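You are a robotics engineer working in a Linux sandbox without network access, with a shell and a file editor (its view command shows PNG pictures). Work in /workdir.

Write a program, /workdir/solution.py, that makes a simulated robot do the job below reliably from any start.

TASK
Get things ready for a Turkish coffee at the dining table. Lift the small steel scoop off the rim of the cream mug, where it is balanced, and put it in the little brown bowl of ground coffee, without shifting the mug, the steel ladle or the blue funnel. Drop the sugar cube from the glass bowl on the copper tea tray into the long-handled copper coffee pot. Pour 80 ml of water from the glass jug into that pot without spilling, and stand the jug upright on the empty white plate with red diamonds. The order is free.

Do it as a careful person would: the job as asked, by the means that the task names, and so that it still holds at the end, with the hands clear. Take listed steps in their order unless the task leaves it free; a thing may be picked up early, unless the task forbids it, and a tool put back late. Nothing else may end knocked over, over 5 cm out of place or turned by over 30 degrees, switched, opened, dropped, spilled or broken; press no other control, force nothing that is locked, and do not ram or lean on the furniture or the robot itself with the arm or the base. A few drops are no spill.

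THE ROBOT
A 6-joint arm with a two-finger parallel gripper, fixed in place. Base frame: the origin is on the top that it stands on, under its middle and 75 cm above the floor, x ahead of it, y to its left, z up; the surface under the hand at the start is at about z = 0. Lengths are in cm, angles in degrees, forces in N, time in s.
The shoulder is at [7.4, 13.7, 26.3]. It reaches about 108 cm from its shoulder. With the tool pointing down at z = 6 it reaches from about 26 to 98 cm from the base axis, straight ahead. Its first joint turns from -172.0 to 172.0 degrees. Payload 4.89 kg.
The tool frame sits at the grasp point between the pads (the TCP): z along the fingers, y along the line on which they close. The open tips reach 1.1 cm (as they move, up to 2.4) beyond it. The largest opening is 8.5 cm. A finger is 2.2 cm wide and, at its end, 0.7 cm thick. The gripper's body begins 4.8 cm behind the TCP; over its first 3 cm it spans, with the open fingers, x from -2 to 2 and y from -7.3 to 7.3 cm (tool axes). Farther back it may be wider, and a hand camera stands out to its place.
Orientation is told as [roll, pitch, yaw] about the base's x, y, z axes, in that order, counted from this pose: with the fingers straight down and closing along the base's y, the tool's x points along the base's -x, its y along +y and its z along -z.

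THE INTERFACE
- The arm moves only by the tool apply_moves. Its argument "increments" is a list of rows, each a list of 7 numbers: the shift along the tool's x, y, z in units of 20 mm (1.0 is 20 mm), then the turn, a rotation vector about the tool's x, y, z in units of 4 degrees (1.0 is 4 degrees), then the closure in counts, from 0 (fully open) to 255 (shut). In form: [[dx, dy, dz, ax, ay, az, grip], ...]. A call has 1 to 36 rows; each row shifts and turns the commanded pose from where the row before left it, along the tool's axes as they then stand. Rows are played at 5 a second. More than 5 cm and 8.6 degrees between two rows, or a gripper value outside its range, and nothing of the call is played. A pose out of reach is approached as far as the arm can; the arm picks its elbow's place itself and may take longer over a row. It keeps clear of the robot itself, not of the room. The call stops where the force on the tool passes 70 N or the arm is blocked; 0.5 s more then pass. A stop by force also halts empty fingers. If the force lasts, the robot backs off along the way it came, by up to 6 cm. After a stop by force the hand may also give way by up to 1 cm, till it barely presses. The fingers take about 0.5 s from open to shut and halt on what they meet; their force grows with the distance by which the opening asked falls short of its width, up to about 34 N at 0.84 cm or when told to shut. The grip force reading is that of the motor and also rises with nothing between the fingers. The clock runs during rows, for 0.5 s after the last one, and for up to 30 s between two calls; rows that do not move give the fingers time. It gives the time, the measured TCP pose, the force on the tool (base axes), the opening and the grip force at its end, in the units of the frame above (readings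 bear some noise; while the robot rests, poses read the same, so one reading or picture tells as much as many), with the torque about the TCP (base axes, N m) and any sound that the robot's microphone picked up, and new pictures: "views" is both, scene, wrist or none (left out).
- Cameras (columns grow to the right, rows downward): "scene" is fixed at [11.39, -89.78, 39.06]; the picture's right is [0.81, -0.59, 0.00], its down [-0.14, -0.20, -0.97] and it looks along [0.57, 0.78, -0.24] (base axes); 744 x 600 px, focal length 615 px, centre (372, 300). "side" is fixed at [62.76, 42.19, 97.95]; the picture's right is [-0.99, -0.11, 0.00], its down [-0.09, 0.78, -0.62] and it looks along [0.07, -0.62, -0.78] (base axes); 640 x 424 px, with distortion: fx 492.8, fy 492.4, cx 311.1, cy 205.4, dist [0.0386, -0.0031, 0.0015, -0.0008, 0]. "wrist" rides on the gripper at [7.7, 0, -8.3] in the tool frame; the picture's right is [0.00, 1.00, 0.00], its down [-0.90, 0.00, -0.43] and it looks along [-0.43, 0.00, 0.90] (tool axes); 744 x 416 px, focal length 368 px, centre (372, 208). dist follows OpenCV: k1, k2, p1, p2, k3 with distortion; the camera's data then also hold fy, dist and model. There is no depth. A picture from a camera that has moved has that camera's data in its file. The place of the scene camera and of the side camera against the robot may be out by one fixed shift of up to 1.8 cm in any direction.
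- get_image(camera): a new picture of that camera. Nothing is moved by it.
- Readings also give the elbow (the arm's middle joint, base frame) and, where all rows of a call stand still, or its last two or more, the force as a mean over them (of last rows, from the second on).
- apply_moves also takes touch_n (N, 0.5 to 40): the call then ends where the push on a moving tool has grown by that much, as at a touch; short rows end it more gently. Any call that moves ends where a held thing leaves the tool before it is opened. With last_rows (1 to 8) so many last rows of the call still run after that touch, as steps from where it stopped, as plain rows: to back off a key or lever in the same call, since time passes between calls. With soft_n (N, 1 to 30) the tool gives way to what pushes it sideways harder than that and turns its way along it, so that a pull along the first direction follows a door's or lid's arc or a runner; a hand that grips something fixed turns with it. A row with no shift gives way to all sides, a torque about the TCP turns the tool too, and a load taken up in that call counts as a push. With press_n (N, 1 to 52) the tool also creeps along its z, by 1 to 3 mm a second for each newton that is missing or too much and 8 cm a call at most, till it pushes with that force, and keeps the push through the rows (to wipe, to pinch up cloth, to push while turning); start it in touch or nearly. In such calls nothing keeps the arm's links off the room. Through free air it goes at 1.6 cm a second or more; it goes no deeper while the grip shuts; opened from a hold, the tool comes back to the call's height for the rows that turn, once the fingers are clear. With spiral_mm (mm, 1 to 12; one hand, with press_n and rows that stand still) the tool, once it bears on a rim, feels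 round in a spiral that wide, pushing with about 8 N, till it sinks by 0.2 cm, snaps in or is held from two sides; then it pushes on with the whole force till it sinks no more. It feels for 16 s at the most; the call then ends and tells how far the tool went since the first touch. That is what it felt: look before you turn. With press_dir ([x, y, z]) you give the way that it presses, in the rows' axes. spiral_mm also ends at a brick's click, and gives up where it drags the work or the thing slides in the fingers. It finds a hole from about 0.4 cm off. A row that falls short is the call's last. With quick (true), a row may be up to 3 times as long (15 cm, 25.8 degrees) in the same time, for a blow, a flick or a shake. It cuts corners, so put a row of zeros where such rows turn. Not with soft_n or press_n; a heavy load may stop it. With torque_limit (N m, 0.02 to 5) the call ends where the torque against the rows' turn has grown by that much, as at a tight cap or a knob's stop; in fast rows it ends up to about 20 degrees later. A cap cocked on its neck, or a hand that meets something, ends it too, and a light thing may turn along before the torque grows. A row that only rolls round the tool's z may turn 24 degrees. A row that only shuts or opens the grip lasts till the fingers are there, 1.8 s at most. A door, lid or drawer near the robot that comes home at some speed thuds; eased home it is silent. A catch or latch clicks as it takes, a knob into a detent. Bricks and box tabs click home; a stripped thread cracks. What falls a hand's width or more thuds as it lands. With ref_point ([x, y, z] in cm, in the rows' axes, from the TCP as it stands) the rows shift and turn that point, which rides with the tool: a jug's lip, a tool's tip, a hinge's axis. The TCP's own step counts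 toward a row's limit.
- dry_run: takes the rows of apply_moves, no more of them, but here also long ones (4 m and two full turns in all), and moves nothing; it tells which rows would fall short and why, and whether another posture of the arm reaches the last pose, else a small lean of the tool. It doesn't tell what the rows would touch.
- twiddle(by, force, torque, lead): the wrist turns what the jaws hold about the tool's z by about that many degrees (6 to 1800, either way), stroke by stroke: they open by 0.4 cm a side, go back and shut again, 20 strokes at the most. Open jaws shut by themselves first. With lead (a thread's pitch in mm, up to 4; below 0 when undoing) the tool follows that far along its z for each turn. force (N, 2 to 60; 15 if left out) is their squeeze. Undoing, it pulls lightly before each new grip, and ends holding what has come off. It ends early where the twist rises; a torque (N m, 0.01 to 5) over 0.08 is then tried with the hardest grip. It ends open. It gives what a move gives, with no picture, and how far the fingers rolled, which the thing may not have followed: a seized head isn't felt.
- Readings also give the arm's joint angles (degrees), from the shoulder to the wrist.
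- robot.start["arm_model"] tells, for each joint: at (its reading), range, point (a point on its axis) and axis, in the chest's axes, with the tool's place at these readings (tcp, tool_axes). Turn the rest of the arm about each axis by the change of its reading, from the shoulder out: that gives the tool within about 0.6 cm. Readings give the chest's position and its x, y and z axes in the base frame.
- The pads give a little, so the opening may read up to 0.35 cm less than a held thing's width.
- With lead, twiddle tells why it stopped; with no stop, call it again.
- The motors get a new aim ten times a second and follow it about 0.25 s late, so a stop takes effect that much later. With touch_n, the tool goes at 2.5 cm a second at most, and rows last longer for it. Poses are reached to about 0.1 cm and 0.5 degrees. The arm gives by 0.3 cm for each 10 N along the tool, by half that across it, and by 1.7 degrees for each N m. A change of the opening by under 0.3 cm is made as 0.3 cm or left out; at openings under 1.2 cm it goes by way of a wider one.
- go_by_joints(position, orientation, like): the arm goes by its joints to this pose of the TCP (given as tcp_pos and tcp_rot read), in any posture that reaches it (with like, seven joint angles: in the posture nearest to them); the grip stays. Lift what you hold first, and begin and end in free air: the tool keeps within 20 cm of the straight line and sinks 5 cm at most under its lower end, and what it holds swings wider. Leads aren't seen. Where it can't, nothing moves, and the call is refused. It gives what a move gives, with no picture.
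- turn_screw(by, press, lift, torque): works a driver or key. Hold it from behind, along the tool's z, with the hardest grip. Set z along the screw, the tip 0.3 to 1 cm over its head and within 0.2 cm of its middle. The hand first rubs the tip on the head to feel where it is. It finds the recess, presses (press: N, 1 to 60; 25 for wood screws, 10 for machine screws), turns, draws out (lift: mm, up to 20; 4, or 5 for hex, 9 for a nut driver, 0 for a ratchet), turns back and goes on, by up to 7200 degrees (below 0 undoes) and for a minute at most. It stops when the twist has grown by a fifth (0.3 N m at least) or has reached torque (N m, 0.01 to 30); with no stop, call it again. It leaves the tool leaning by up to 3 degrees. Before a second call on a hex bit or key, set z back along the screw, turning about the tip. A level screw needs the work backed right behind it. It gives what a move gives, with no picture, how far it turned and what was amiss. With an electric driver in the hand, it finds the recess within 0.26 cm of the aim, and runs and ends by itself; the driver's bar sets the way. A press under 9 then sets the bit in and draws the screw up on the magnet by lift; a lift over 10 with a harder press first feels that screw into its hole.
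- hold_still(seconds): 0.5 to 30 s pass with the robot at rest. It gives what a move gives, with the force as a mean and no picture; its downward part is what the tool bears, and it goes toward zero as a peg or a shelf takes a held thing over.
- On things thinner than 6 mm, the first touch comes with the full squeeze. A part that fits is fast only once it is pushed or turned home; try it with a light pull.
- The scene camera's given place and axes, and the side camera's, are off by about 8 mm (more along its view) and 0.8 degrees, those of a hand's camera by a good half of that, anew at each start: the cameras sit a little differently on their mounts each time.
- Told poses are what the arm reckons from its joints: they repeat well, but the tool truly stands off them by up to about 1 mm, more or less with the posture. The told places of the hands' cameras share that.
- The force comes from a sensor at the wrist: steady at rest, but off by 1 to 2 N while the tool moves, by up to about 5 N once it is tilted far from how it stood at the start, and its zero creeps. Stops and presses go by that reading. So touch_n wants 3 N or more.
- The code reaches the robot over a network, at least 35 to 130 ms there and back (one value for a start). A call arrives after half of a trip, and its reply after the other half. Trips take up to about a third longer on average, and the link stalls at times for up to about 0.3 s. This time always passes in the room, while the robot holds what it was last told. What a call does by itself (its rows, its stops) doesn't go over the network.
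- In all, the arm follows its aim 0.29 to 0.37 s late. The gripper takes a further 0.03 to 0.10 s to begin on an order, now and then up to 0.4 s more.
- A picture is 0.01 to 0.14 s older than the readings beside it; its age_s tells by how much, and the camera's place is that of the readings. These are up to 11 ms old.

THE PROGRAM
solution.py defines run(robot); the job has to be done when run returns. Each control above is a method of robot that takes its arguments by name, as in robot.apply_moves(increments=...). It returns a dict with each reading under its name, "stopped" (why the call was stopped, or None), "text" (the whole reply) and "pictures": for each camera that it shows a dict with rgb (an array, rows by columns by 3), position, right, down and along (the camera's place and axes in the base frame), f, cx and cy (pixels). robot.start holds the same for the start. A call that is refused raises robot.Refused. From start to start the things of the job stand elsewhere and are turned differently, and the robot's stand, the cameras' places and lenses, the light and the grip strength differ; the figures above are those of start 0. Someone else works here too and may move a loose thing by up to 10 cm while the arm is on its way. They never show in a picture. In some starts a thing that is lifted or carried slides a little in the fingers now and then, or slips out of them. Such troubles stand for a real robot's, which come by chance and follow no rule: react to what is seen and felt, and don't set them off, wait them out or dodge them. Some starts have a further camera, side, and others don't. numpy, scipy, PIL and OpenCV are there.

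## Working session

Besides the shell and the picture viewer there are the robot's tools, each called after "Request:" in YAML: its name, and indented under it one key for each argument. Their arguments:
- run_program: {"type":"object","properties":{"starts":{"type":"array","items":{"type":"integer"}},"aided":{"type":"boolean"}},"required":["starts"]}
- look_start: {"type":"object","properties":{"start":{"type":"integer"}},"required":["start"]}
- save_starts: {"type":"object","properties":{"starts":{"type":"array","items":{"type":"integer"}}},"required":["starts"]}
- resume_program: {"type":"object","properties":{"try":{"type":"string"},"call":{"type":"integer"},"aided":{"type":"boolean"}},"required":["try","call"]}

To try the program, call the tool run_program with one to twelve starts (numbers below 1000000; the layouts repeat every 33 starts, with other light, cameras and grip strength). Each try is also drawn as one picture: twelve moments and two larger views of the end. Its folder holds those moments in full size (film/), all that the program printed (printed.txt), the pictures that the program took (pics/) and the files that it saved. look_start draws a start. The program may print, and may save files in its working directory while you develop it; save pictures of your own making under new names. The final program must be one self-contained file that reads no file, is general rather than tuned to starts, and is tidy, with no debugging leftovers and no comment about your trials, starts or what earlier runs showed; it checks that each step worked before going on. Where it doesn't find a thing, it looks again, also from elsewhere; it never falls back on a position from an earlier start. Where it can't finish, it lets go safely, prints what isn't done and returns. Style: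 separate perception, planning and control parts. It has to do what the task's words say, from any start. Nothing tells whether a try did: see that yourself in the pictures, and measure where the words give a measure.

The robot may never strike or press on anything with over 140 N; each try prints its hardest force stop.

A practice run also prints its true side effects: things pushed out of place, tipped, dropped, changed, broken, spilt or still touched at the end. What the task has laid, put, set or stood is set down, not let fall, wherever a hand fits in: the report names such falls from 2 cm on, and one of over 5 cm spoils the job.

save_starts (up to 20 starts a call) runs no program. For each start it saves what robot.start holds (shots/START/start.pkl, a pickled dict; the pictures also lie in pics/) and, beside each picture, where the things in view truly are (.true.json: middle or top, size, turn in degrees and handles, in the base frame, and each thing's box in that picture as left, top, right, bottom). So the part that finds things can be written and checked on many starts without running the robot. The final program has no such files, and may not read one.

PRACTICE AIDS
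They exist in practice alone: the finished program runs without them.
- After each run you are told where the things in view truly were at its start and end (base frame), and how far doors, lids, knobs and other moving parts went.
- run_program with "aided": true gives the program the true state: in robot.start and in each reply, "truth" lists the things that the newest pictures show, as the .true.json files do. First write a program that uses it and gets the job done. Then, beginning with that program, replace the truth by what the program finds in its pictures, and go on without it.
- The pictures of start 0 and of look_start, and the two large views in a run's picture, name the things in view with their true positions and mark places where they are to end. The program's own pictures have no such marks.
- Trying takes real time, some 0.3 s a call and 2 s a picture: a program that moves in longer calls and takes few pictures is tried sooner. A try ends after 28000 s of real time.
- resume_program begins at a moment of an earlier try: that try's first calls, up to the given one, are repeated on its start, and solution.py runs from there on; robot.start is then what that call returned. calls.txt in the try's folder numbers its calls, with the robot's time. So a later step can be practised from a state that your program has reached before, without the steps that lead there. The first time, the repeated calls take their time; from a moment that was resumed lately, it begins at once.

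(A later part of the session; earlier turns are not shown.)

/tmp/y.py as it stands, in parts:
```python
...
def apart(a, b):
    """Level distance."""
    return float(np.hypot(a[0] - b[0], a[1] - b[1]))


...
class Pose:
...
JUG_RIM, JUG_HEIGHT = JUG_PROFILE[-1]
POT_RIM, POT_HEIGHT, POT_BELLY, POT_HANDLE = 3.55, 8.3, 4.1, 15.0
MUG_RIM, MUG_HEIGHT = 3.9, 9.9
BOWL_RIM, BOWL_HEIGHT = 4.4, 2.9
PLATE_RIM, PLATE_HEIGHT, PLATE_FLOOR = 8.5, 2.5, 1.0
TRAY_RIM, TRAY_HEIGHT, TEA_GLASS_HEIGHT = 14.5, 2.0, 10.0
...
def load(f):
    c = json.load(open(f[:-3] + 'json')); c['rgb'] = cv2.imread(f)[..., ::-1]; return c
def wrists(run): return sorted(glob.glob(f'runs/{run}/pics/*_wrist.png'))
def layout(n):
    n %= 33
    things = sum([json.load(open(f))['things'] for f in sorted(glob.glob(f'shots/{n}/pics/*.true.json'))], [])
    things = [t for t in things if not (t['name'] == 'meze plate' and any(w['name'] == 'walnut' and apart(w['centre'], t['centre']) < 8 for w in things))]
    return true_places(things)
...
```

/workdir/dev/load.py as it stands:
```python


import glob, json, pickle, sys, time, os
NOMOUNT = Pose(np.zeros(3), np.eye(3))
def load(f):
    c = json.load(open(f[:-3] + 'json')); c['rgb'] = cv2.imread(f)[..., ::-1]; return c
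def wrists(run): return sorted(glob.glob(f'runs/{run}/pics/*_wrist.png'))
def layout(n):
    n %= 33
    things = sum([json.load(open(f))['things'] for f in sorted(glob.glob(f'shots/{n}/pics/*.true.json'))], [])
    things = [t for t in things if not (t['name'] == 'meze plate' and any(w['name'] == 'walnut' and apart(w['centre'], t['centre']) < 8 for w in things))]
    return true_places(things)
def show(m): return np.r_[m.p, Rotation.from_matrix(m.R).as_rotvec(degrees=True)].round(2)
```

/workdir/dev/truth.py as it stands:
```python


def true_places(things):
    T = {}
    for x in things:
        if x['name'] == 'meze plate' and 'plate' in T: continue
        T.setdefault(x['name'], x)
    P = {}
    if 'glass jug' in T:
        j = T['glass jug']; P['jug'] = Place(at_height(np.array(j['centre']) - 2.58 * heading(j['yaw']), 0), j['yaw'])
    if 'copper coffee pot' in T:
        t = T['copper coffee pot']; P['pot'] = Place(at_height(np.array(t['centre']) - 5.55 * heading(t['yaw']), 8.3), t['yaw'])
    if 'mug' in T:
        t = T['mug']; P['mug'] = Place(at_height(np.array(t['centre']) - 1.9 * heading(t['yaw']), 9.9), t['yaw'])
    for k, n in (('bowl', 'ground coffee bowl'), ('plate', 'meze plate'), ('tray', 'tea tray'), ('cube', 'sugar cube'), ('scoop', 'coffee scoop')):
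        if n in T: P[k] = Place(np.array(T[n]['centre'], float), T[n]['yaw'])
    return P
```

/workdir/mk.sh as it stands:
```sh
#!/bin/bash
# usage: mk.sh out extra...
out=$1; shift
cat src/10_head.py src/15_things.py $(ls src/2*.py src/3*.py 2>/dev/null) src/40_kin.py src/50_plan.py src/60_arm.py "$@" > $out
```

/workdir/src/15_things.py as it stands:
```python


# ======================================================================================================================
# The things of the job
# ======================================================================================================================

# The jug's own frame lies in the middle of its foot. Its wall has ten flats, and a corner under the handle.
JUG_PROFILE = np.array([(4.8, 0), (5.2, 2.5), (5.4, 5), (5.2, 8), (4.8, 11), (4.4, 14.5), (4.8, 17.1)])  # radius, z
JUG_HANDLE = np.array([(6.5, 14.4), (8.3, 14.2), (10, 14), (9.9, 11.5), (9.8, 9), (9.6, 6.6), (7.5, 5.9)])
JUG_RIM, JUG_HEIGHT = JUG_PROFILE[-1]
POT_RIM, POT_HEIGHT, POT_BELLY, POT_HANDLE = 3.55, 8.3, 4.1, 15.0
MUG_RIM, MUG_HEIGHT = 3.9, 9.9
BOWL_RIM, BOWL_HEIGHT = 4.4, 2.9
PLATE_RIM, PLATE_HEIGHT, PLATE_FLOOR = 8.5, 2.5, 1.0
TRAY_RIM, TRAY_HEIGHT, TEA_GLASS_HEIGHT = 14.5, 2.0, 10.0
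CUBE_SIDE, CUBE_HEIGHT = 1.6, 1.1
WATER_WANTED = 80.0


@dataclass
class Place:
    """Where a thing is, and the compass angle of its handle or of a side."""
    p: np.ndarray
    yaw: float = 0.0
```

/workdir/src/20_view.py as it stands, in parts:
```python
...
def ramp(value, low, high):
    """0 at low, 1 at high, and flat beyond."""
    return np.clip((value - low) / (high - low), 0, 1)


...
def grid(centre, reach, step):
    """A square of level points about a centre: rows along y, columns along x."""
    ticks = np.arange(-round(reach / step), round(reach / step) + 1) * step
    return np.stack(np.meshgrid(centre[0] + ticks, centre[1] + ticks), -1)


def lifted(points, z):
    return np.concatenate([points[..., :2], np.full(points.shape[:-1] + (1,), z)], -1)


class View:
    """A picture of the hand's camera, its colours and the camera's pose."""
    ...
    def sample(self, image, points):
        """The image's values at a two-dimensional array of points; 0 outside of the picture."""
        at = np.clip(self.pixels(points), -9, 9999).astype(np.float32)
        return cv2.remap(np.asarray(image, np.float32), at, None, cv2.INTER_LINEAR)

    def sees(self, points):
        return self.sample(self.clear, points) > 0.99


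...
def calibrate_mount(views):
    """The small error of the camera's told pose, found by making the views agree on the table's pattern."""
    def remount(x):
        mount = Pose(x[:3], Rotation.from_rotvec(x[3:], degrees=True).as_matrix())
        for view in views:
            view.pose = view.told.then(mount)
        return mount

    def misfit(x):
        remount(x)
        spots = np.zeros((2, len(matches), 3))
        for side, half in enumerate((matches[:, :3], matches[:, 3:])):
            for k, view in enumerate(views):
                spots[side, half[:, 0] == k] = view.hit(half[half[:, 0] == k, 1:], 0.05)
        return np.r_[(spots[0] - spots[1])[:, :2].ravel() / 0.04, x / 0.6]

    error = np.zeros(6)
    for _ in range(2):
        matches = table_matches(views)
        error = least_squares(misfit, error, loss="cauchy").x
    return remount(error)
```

```bash
cd /workdir && sed -i 's/error = least_squares(misfit, error, loss="cauchy").x/error = least_squares(misfit, error, loss="soft_l1").x\n        error = least_squares(misfit, error, loss="cauchy").x/' src/20_view.py && cat > src/30_find.py <<'EOF'


def light(view):
    return view.light


def redness(view):
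    return view.redness


def red(view):
    return ramp(view.redness, 0.4, 0.7) * ramp(view.yellowness, 0.25, 0.1)


def copper(view):
    return ramp(view.redness, 0.15, 0.3) * ramp(view.yellowness, 0.12, 0.25)


def brass(view):
    return ramp(view.yellowness - view.redness, 0.2, 0.45)


def coloured(view):
    return ramp(np.abs(view.redness), 0.08, 0.2)


# Round things: the radius and height of the rim, and rings (colour, inner and outer radius, height) with the mean
# values at which a ring speaks against the thing and for it.
ROUND_THINGS = {
    "plate": (PLATE_RIM, PLATE_HEIGHT, [(red, 5.8, 7.8, 2, 0.03, 0.12), (light, 0, 4.5, 1, -0.7, -0.3),
                                        (coloured, 0, 4.5, 1, 0.2, 0.05)]),
    "tray": (TRAY_RIM, TRAY_HEIGHT, [(copper, 12, 14, 1.2, 0.2, 0.6)]),
    "pot": (POT_RIM, POT_HEIGHT, [(redness, 3.2, 3.8, POT_HEIGHT, 0.02, 0.1), (redness, 0, 2.4, POT_HEIGHT, 0.2, 0.08),
                                  (brass, 5, 14, 9.5, 0.001, 0.007)]),
    "bowl": (BOWL_RIM, BOWL_HEIGHT, [(light, 0, 2.3, 1.8, -1.0, -1.7), (redness, 3.3, 4.2, 2.7, 0.12, 0.3),
                                     (light, 5.2, 6.5, 0, -1.4, -0.9)]),
    "mug": (MUG_RIM, MUG_HEIGHT, [(light, 3.4, 3.9, MUG_HEIGHT, -0.7, -0.4), (light, 0, 3, MUG_HEIGHT, -0.15, -0.35),
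                                  (coloured, 0, 5, MUG_HEIGHT, 0.2, 0.05)]),
    "jug": (JUG_RIM - 0.1, JUG_HEIGHT, [(light, 4.4, 4.9, JUG_HEIGHT, -0.3, -0.55), (light, 0, 3, JUG_HEIGHT, -1.3, -0.9),
                                        (redness, 0, 3, 6, 0.2, 0.08)]),
}


def edge_field(view, points):
    """The edges on a level grid as complex numbers: length 0..1 for their clearness, twice their normal's angle."""
    top = view.sample(view.logs, points)
    slope = cv2.Sobel(top, cv2.CV_32F, 1, 0) + 1j * cv2.Sobel(top, cv2.CV_32F, 0, 1)
    return (slope ** 2).sum(2) / ((np.abs(slope) ** 2).sum(2) + 0.15) * view.sees(points)


def spread(image, kernel):
    return cv2.filter2D(np.ascontiguousarray(image, np.float32), -1, kernel.astype(np.float32),
                        borderType=cv2.BORDER_CONSTANT)


def ring(inner, outer, step):
    """Weights that average over a ring, and each one's angle from the middle."""
    x, y = np.moveaxis(grid((0, 0), outer + step, step), 2, 0)
    weights = ramp(np.hypot(x, y), inner - step / 2, inner + step / 2) * ramp(np.hypot(x, y), outer + step / 2, outer - step / 2)
    return weights / weights.sum(), np.arctan2(y, x)


def rim_map(view, points, radius, z, step):
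    """How much of a level circle about each grid point lies along edges, and how much of it is in sight."""
    weights, angle = ring(radius - step * 0.75, radius + step * 0.75, step)
    field = edge_field(view, lifted(points, z))
    along = spread(field.real, weights * np.cos(2 * angle)) + spread(field.imag, weights * np.sin(2 * angle))
    seen = spread(view.sees(lifted(points, z)), weights)
    return np.maximum(along, 0) / np.maximum(seen, 0.7), seen


def round_thing_map(name, views, points, step):
    """The evidence, 0..1, for a round thing at each grid point."""
    radius, height, rings = ROUND_THINGS[name]
    total, count = 0.0, 0.0
    for view in views:
        score, seen = rim_map(view, points, radius, height, step)
        for colour, inner, outer, z, against, in_favour in rings:
            weights, level = ring(inner, outer, step)[0], lifted(points, z)
            sight = view.sees(level)
            mean = spread(view.sample(colour(view), level) * sight, weights) / np.maximum(spread(sight, weights), 0.2)
            score = score * ramp(mean, against, in_favour)
        weight = ramp(seen, 0.55, 0.9)
        total, count = total + weight * cv2.dilate(score, np.ones((3, 3))), count + weight
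    return total / np.maximum(count, 1.0)


def peaks(scores, points, count, gap):
    """The highest (score, point) pairs that lie at least a gap apart."""
    scores, found = scores.copy(), []
    for _ in range(count):
        index = np.unravel_index(np.argmax(scores), scores.shape)
        found.append((float(scores[index]), points[index]))
        scores[np.linalg.norm(points - points[index], axis=2) < gap] = 0
    return found
EOF
cat > /tmp/x3.py <<'EOF'
IDX = {'plate': [4], 'tray': [12], 'pot': [9, 10], 'bowl': [11], 'mug': [7, 8], 'jug': [5, 6]}
for s in (1, 5, 9, 23, 27, 29):
    fs = wrists(f'008_start{s}'); m = Pose(*pickle.load(open(f'dev/mount_008_start{s}.pkl', 'rb'))); P = layout(s); V = [View(load(f), m) for f in fs]
    t0 = time.time()
    for n in ROUND_THINGS:
        pts = grid((62, -8), 66, 0.25); pk = peaks(round_thing_map(n, V[1:4], pts, 0.25), pts, 3, 4)
        tp = P[n].p if n in P else np.array([47, -32])
        txt = ' '.join(f'{sc:.2f}@{apart(p, tp):.1f}' + ('' if apart(p, tp) < 2 or sc < 0.1 else str(p.round())) for sc, p in pk)
        pts = grid(tp, 18, 0.15)
        txt += ' | ' + ' | '.join(' '.join(f'{sc:.2f}@{apart(p, tp):.1f}' for sc, p in peaks(round_thing_map(n, [V[i]], pts, 0.15), pts, 2, 4)) for i in IDX[n])
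        print(s, n, txt)
    print(round(time.time() - t0))
EOF
./mk.sh /tmp/y.py dev/truth.py dev/load.py /tmp/x3.py && python3 /tmp/y.py
```

```text
1 plate 0.72@1.5 0.03@2.6 0.01@31.9 | 0.94@0.4 0.02@3.6
1 tray 0.68@0.6 0.13@4.3[ 46. -28.] 0.08@3.8 | 0.38@0.3 0.09@3.8
1 pot 0.64@0.6 0.28@7.2[ 70. -40.] 0.26@37.3[ 47. -65.] | 0.76@0.4 0.28@16.1 | 0.76@0.4 0.34@7.0
1 bowl 0.87@0.3 0.07@51.4 0.04@51.0 | 0.88@0.4 0.01@4.4
1 mug 0.64@0.4 0.35@8.6[ 93. -28.] 0.35@7.0[ 98. -20.] | 0.57@0.5 0.28@14.0 | 0.56@0.3 0.31@4.3
1 jug 0.86@0.4 0.40@25.3[ 90. -32.] 0.35@37.0[ 99. -40.] | 0.82@0.5 0.26@8.9 | 0.73@0.5 0.37@13.8
13
5 plate 0.93@0.2 0.01@3.9 0.00@3.9 | 0.91@0.3 0.03@3.7
5 tray 0.70@0.6 0.16@4.3[ 46. -28.] 0.08@3.7 | 0.30@2.0 0.09@2.3
5 pot 0.66@0.4 0.28@7.5[ 70. -39.] 0.27@37.3[ 47. -65.] | 0.68@0.3 0.19@6.8 | 0.72@0.3 0.39@13.0
5 bowl 0.85@0.4 0.06@3.8 0.05@55.9 | 0.86@0.2 0.04@4.1
5 mug 0.53@4.3[ 96. -29.] 0.52@0.4 0.34@15.0[108. -40.] | 0.65@0.0 0.21@13.7 | 0.62@0.2 0.37@7.7
5 jug 0.82@0.2 0.48@47.7[ 92. -39.] 0.43@72.7[ 50. -56.] | 0.81@0.5 0.27@8.2 | 0.70@0.3 0.30@10.6
8
9 plate 0.93@0.3 0.03@3.7 0.01@12.2 | 0.87@0.2 0.02@13.0
9 tray 0.69@0.4 0.16@4.3[ 46. -28.] 0.09@4.1 | 0.26@0.5 0.05@3.9
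9 pot 0.65@0.3 0.30@36.9[ 47. -64.] 0.26@7.1[ 71. -40.] | 0.63@0.2 0.26@12.4 | 0.71@0.2 0.26@7.3
9 bowl 0.73@0.2 0.07@3.9 0.05@61.1 | 0.87@0.0 0.02@4.0
9 mug 0.42@0.3 0.42@4.6[ 97. -28.] 0.36@7.0[ 97. -20.] | 0.56@0.3 0.29@3.9 | 0.55@0.2 0.36@4.1
9 jug 0.80@0.3 0.50@23.6[ 90. -32.] 0.42@40.3[ 51. -56.] | 0.77@0.2 0.28@9.5 | 0.72@0.4 0.29@8.9
15
23 plate 0.93@0.4 0.01@3.7 0.00@4.4 | 0.94@0.1 0.01@4.0
23 tray 0.68@52.6[65. 18.] 0.07@55.7 0.05@51.1 | 0.00@25.5 0.00@25.5
23 pot 0.28@47.5[73. 33.] 0.24@51.5[76. 36.] 0.23@27.1[30. 31.] | 0.70@0.3 0.37@11.7 | 0.76@0.3 0.36@9.4
23 bowl 0.79@0.1 0.12@64.8[89. 26.] 0.10@73.3 | 0.84@0.5 0.03@3.6
23 mug 0.64@0.3 0.45@32.1[ 65. -16.] 0.36@14.9[ 34. -40.] | 0.58@0.3 0.36@14.8 | 0.65@0.3 0.25@3.9
23 jug 0.81@0.2 0.45@58.4[ 44. -70.] 0.37@44.9[ 61. -60.] | 0.82@0.3 0.27@13.9 | 0.80@0.3 0.44@12.3
12
27 plate 0.92@0.2 0.00@43.5 0.00@12.5 | 0.88@0.3 0.01@12.0
27 tray 0.68@52.5[64. 18.] 0.07@55.6 0.04@50.7 | 0.00@25.5 0.00@25.5
27 pot 0.33@27.8[50. 28.] 0.32@47.3[73. 33.] 0.26@16.1[50. 10.] | 0.74@0.4 0.34@11.9 | 0.75@0.3 0.35@9.5
27 bowl 0.73@0.5 0.12@56.9[89. 27.] 0.09@62.3 | 0.86@0.4 0.01@3.6
27 mug 0.42@0.4 0.35@15.4[ 33. -40.] 0.29@45.7[ 76. -29.] | 0.58@0.3 0.30@11.8 | 0.70@0.3 0.29@13.6
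27 jug 0.75@0.2 0.45@52.7[ 44. -70.] 0.37@34.8[ 61. -60.] | 0.82@0.4 0.26@9.8 | 0.82@0.2 0.12@20.2
14
29 plate 0.95@0.0 0.01@4.1 0.01@4.0 | 0.89@0.4 0.02@3.6
29 tray 0.65@61.6[72. 24.] 0.08@60.7 0.06@86.4 | 0.00@25.5 0.00@25.5
29 pot 0.43@65.1[94. 50.] 0.30@8.2[50. 14.] 0.26@15.1[56. 16.] | 0.75@0.3 0.19@7.2 | 0.75@0.3 0.34@8.9
29 bowl 0.61@0.4 0.19@68.4[96. 42.] 0.13@72.5[98. 46.] | 0.82@0.5 0.01@3.5
29 mug 0.29@59.4[28. 46.] 0.27@23.6[ 56. -20.] 0.26@30.8[ 65. -14.] | 0.60@0.5 0.32@7.7 | 0.57@0.5 0.32@13.0
29 jug 0.80@0.8 0.40@44.4[ 64. -57.] 0.34@47.9[ 74. -60.] | 0.83@0.3 0.21@9.3 | 0.76@0.3 0.17@13.7
13
```

```bash
cd /workdir && ls -la . src dev runs && cat src/10_head.py src/15_things.py src/20_view.py
```

```text
.:
total 72
drwxr-xr-x  9 agent agent  4096 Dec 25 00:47 .
drwxr-xr-x 22 root  root   4096 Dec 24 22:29 ..
drwxr-xr-x  2 agent agent  4096 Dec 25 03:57 dev
-rwxr-xr-x  1 agent agent   183 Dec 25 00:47 mk.sh
-rw-r--r--  1 agent agent   769 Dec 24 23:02 mont.py
drwxr-xr-x  2 agent agent  4096 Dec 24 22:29 pics
drwxr-xr-x 25 agent agent  4096 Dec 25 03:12 runs
drwxr-xr-x 35 agent agent  4096 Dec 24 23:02 shots
-rw-r--r--  1 agent agent 21460 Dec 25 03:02 solution.py
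drwxr-xr-x  2 agent agent  4096 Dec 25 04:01 src
drwxr-xr-x  3 agent agent  4096 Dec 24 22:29 start0
-rw-r--r--  1 agent agent   794 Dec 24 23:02 tt.py
drwxr-xr-x  2 agent agent  4096 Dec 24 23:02 v

dev:
total 144
drwxr-xr-x 2 agent agent 4096 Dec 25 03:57 .
drwxr-xr-x 9 agent agent 4096 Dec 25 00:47 ..
-rw-r--r-- 1 agent agent 5020 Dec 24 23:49 base0.py
-rw-r--r-- 1 agent agent 3161 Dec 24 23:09 cal0.py
-rw-r--r-- 1 agent agent  807 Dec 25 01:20 crop.py
-rw-r--r-- 1 agent agent 1220 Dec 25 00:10 d1.py
-rw-r--r-- 1 agent agent 1734 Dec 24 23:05 e1.py
-rw-r--r-- 1 agent agent  889 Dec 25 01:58 e10.py
-rw-r--r-- 1 agent agent  201 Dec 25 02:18 e11.py
-rw-r--r-- 1 agent agent 1111 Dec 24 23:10 e2.py
-rw-r--r-- 1 agent agent 1496 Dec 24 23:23 e3.py
-rw-r--r-- 1 agent agent 2247 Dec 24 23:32 e4.py
-rw-r--r-- 1 agent agent 2076 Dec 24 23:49 e5.py
-rw-r--r-- 1 agent agent 2957 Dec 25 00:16 e6.py
-rw-r--r-- 1 agent agent 6188 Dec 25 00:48 e7.py
-rw-r--r-- 1 agent agent  742 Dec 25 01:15 e8.py
-rw-r--r-- 1 agent agent 5145 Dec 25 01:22 e9.py
-rw-r--r-- 1 agent agent 1071 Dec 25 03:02 empty.py
-rw-r--r-- 1 agent agent  737 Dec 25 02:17 film.py
-rw-r--r-- 1 agent agent  184 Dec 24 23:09 fix.npy
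-rw-r--r-- 1 agent agent  672 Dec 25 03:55 load.py
-rw-r--r-- 1 agent agent 1402 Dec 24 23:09 m1.py
-rw-r--r-- 1 agent agent  769 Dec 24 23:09 mont.py
-rw-r--r-- 1 agent agent  278 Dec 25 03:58 mount_008_start1.pkl
-rw-r--r-- 1 agent agent  278 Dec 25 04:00 mount_008_start23.pkl
-rw-r--r-- 1 agent agent  278 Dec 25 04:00 mount_008_start27.pkl
-rw-r--r-- 1 agent agent  278 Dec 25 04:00 mount_008_start29.pkl
-rw-r--r-- 1 agent agent  278 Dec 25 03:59 mount_008_start5.pkl
-rw-r--r-- 1 agent agent  278 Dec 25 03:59 mount_008_start9.pkl
-rw-r--r-- 1 agent agent  991 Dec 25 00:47 p1.py
-rw-r--r-- 1 agent agent 2584 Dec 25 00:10 tmp_arm.py
-rw-r--r-- 1 agent agent  847 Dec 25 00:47 truth.py
-rw-r--r-- 1 agent agent  488 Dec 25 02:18 vol.py

runs:
total 100
drwxr-xr-x 25 agent agent 4096 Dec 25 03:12 .
drwxr-xr-x  9 agent agent 4096 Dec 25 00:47 ..
drwxr-xr-x  4 agent agent 4096 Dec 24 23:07 003_start0
drwxr-xr-x  4 agent agent 4096 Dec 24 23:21 004_start0
drwxr-xr-x  4 agent agent 4096 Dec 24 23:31 005_start0
drwxr-xr-x  4 agent agent 4096 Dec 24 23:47 006_start0
drwxr-xr-x  4 agent agent 4096 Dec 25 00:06 007_start0
drwxr-xr-x  4 agent agent 4096 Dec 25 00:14 008_start1
drwxr-xr-x  4 agent agent 4096 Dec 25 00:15 008_start23
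drwxr-xr-x  4 agent agent 4096 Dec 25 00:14 008_start27
drwxr-xr-x  4 agent agent 4096 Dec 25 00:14 008_start29
drwxr-xr-x  4 agent agent 4096 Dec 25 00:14 008_start5
drwxr-xr-x  4 agent agent 4096 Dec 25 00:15 008_start9
drwxr-xr-x  4 agent agent 4096 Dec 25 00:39 009_start0
drwxr-xr-x  4 agent agent 4096 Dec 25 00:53 010_start0
drwxr-xr-x  4 agent agent 4096 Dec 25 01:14 010_start5
drwxr-xr-x  4 agent agent 4096 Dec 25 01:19 011_start0
drwxr-xr-x  4 agent agent 4096 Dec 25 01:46 012_start0
drwxr-xr-x  4 agent agent 4096 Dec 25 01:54 012_start1
drwxr-xr-x  4 agent agent 4096 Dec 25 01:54 012_start23
drwxr-xr-x  4 agent agent 4096 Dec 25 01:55 012_start9
drwxr-xr-x  4 agent agent 4096 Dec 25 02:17 013_start0
drwxr-xr-x  4 agent agent 4096 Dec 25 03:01 014_start1
drwxr-xr-x  4 agent agent 4096 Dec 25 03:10 015_start1
drwxr-xr-x  4 agent agent 4096 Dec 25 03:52 016_start9

src:
total 52
drwxr-xr-x 2 agent agent 4096 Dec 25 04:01 .
drwxr-xr-x 9 agent agent 4096 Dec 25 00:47 ..
-rw-r--r-- 1 agent agent 2562 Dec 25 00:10 10_head.py
-rw-r--r-- 1 agent agent 1078 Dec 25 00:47 15_things.py
-rw-r--r-- 1 agent agent 5668 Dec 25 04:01 20_view.py
-rw-r--r-- 1 agent agent 4258 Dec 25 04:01 30_find.py
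-rw-r--r-- 1 agent agent 3833 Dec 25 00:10 40_kin.py
-rw-r--r-- 1 agent agent 8657 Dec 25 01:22 50_plan.py
-rw-r--r-- 1 agent agent 3211 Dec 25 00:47 60_arm.py
"""Gets things ready for a Turkish coffee: sugar and water into the pot, jug onto the plate, scoop into the bowl.

Parts: geometry, perception (pictures -> places), planning (places -> arm paths), control (paths -> robot calls)
and the job itself. Lengths are in cm, angles in degrees, forces in N, volumes in ml.
"""
from dataclasses import dataclass

import cv2
import numpy as np
from scipy.ndimage import map_coordinates
from scipy.optimize import least_squares, minimize
from scipy.spatial.transform import Rotation


class Trouble(Exception):
    """A step could not be done as planned."""


# ======================================================================================================================
# Geometry
# ======================================================================================================================

UP = np.array([0.0, 0.0, 1.0])
TOOL_DOWN = np.diag([-1.0, 1.0, -1.0])


def unit(v):
    v = np.asarray(v, float)
    return v / np.linalg.norm(v)


def heading(deg):
    """Level unit vector(s) at this compass angle."""
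    a = np.radians(deg)
    return np.stack([np.cos(a), np.sin(a), np.zeros_like(a)], -1)


def bearing(v):
    return float(np.degrees(np.arctan2(v[1], v[0])))


def wrap(deg, period=360.0):
    return (deg + period / 2) % period - period / 2


def at_height(p, z):
    return np.array([p[0], p[1], z], float)


def apart(a, b):
    """Level distance."""
    return float(np.hypot(a[0] - b[0], a[1] - b[1]))


def turn(axis, deg):
    return cv2.Rodrigues(unit(axis) * np.radians(deg))[0]


def turn_between(a, b):
    """Rotation vector in degrees, in the axes of a, that takes orientation a to b."""
    return np.degrees(Rotation.from_matrix(a.T @ b).as_rotvec())


def tool_axes(z, y):
    """The orientation with the fingers along z, closing as nearly as possible along y."""
    z = unit(z)
    y = unit(y - z * np.dot(y, z))
    return np.column_stack([np.cross(y, z), y, z])


def eased(count):
    """Fractions of a way, from rest to rest."""
    return (1 - np.cos(np.pi * np.arange(1, count + 1) / count)) / 2


@dataclass
class Pose:
    p: np.ndarray
    R: np.ndarray

    def world(self, local):
        return self.p + np.asarray(local, float) @ self.R.T

    def local(self, world):
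        return (np.asarray(world, float) - self.p) @ self.R

    def shifted(self, by):
        return Pose(self.p + by, self.R)

    def then(self, other):
        return Pose(self.world(other.p), self.R @ other.R)

    def inverse(self):
        return Pose(-self.p @ self.R, self.R.T)


# ======================================================================================================================
# The things of the job
# ======================================================================================================================

# The jug's own frame lies in the middle of its foot. Its wall has ten flats, and a corner under the handle.
JUG_PROFILE = np.array([(4.8, 0), (5.2, 2.5), (5.4, 5), (5.2, 8), (4.8, 11), (4.4, 14.5), (4.8, 17.1)])  # radius, z
JUG_HANDLE = np.array([(6.5, 14.4), (8.3, 14.2), (10, 14), (9.9, 11.5), (9.8, 9), (9.6, 6.6), (7.5, 5.9)])
JUG_RIM, JUG_HEIGHT = JUG_PROFILE[-1]
POT_RIM, POT_HEIGHT, POT_BELLY, POT_HANDLE = 3.55, 8.3, 4.1, 15.0
MUG_RIM, MUG_HEIGHT = 3.9, 9.9
BOWL_RIM, BOWL_HEIGHT = 4.4, 2.9
PLATE_RIM, PLATE_HEIGHT, PLATE_FLOOR = 8.5, 2.5, 1.0
TRAY_RIM, TRAY_HEIGHT, TEA_GLASS_HEIGHT = 14.5, 2.0, 10.0
CUBE_SIDE, CUBE_HEIGHT = 1.6, 1.1
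WATER_WANTED = 80.0


@dataclass
class Place:
    """Where a thing is, and the compass angle of its handle or of a side."""
    p: np.ndarray
    yaw: float = 0.0


# ======================================================================================================================
# Perception
# ======================================================================================================================

def ramp(value, low, high):
    """0 at low, 1 at high, and flat beyond."""
    return np.clip((value - low) / (high - low), 0, 1)


def blurred(image, sigma):
    return cv2.GaussianBlur(image, (0, 0), sigma)


def grid(centre, reach, step):
    """A square of level points about a centre: rows along y, columns along x."""
    ticks = np.arange(-round(reach / step), round(reach / step) + 1) * step
    return np.stack(np.meshgrid(centre[0] + ticks, centre[1] + ticks), -1)


def lifted(points, z):
    return np.concatenate([points[..., :2], np.full(points.shape[:-1] + (1,), z)], -1)


class View:
    """A picture of the hand's camera, its colours and the camera's pose."""

    def __init__(self, picture, mount):
        axes = np.column_stack([picture[key] for key in ("right", "down", "along")])
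        self.told = Pose(np.array(picture["position"], float), Rotation.from_matrix(axes).as_matrix())
        self.pose = self.told.then(mount)
        self.focal, self.centre = picture["f"], np.array([picture["cx"], picture["cy"]]) - 0.5
        self.logs = np.log(blurred(np.asarray(picture["rgb"], np.float32), 0.6) + 8)
        rows, columns = np.indices(self.logs.shape[:2])
        down, aside = (rows - self.centre[1]) / self.focal, np.abs(columns - self.centre[0]) / self.focal
        self.clear = ((down < 0.16) | (aside < 0.33) | (aside > 0.66) & (down < 0.4)).astype(np.float32)  # of fingers

        light = self.logs.mean(2)
        pale = np.ptp(self.logs, axis=2) < 0.35
        white = np.median(self.logs[pale & (light >= np.percentile(light[pale], 80))], axis=0)
        red, green, blue = np.moveaxis(self.logs - white, 2, 0)
        self.light, self.warmth = (red + green + blue) / 3, red - blue
        self.redness, self.yellowness = red - green, green - blue

    def pixels(self, points):
        local = self.pose.local(points)
        return local[..., :2] / np.maximum(local[..., 2:], 1e-3) * self.focal + self.centre

    def hit(self, pixels, z):
        """Where the rays of these pixels meet the level z."""
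        rays = lifted((pixels - self.centre) / self.focal, 1.0) @ self.pose.R.T
        return self.pose.p + rays * (z - self.pose.p[2]) / rays[..., 2:]

    def sample(self, image, points):
        """The image's values at a two-dimensional array of points; 0 outside of the picture."""
        at = np.clip(self.pixels(points), -9, 9999).astype(np.float32)
        return cv2.remap(np.asarray(image, np.float32), at, None, cv2.INTER_LINEAR)

    def sees(self, points):
        return self.sample(self.clear, points) > 0.99


def table_matches(views, step=0.15, half=18, search=20):
    """Pairs of pixels (view, pixel, other view, pixel) that show the same patch of the table."""
    points = lifted(grid(np.mean([view.hit(view.centre, 0) for view in views], axis=0), 60, step), 0.0)
    maps = []
    for view in views:
        top = view.sample(view.light, points)
        seen = cv2.erode(view.sees(points).astype(np.uint8), np.ones((2 * half + 8,) * 2), borderValue=0)
        maps.append((blurred(top, 1.0) - blurred(top, 6.0), seen))
    matches = []
    for i, (first, seen) in enumerate(maps):
        for j, (second, also_seen) in enumerate(maps[:i]):
            for row, column in np.argwhere((seen & also_seen)[::24, ::24]) * 24:
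                patch, window = (cv2.getRectSubPix(image, (2 * size + 1,) * 2, (float(column), float(row)))
                                 for image, size in ((first, half), (second, half + search)))
                if patch.std() < 0.04:
                    continue
                likeness = cv2.matchTemplate(window, patch, cv2.TM_CCOEFF_NORMED)
                if likeness[1:-1, 1:-1].max() >= max(0.75, likeness.max()):
                    shift = np.r_[(summit(likeness) - search) * step, 0]
                    matches.append([i, *views[i].pixels(points[row, column]),
                                    j, *views[j].pixels(points[row, column] + shift)])
    return np.array(matches).reshape(-1, 6)


def summit(scores):
    """Column and row of the highest score, between the samples."""
    row, column = np.unravel_index(np.argmax(scores), scores.shape)
    return np.array([crest(scores[row], column), crest(scores[:, column], row)])


def crest(values, index):
    if not 0 < index < len(values) - 1:
        return float(index)
    before, at, after = values[index - 1:index + 2]
    return index + 0.5 * (before - after) / min(before - 2 * at + after, -1e-12)


def calibrate_mount(views):
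    """The small error of the camera's told pose, found by making the views agree on the table's pattern."""
    def remount(x):
        mount = Pose(x[:3], Rotation.from_rotvec(x[3:], degrees=True).as_matrix())
        for view in views:
            view.pose = view.told.then(mount)
        return mount

    def misfit(x):
        remount(x)
        spots = np.zeros((2, len(matches), 3))
        for side, half in enumerate((matches[:, :3], matches[:, 3:])):
            for k, view in enumerate(views):
                spots[side, half[:, 0] == k] = view.hit(half[half[:, 0] == k, 1:], 0.05)
        return np.r_[(spots[0] - spots[1])[:, :2].ravel() / 0.04, x / 0.6]

    error = np.zeros(6)
    for _ in range(2):
        matches = table_matches(views)
        error = least_squares(misfit, error, loss="soft_l1").x
        error = least_squares(misfit, error, loss="cauchy").x
    return remount(error)
```

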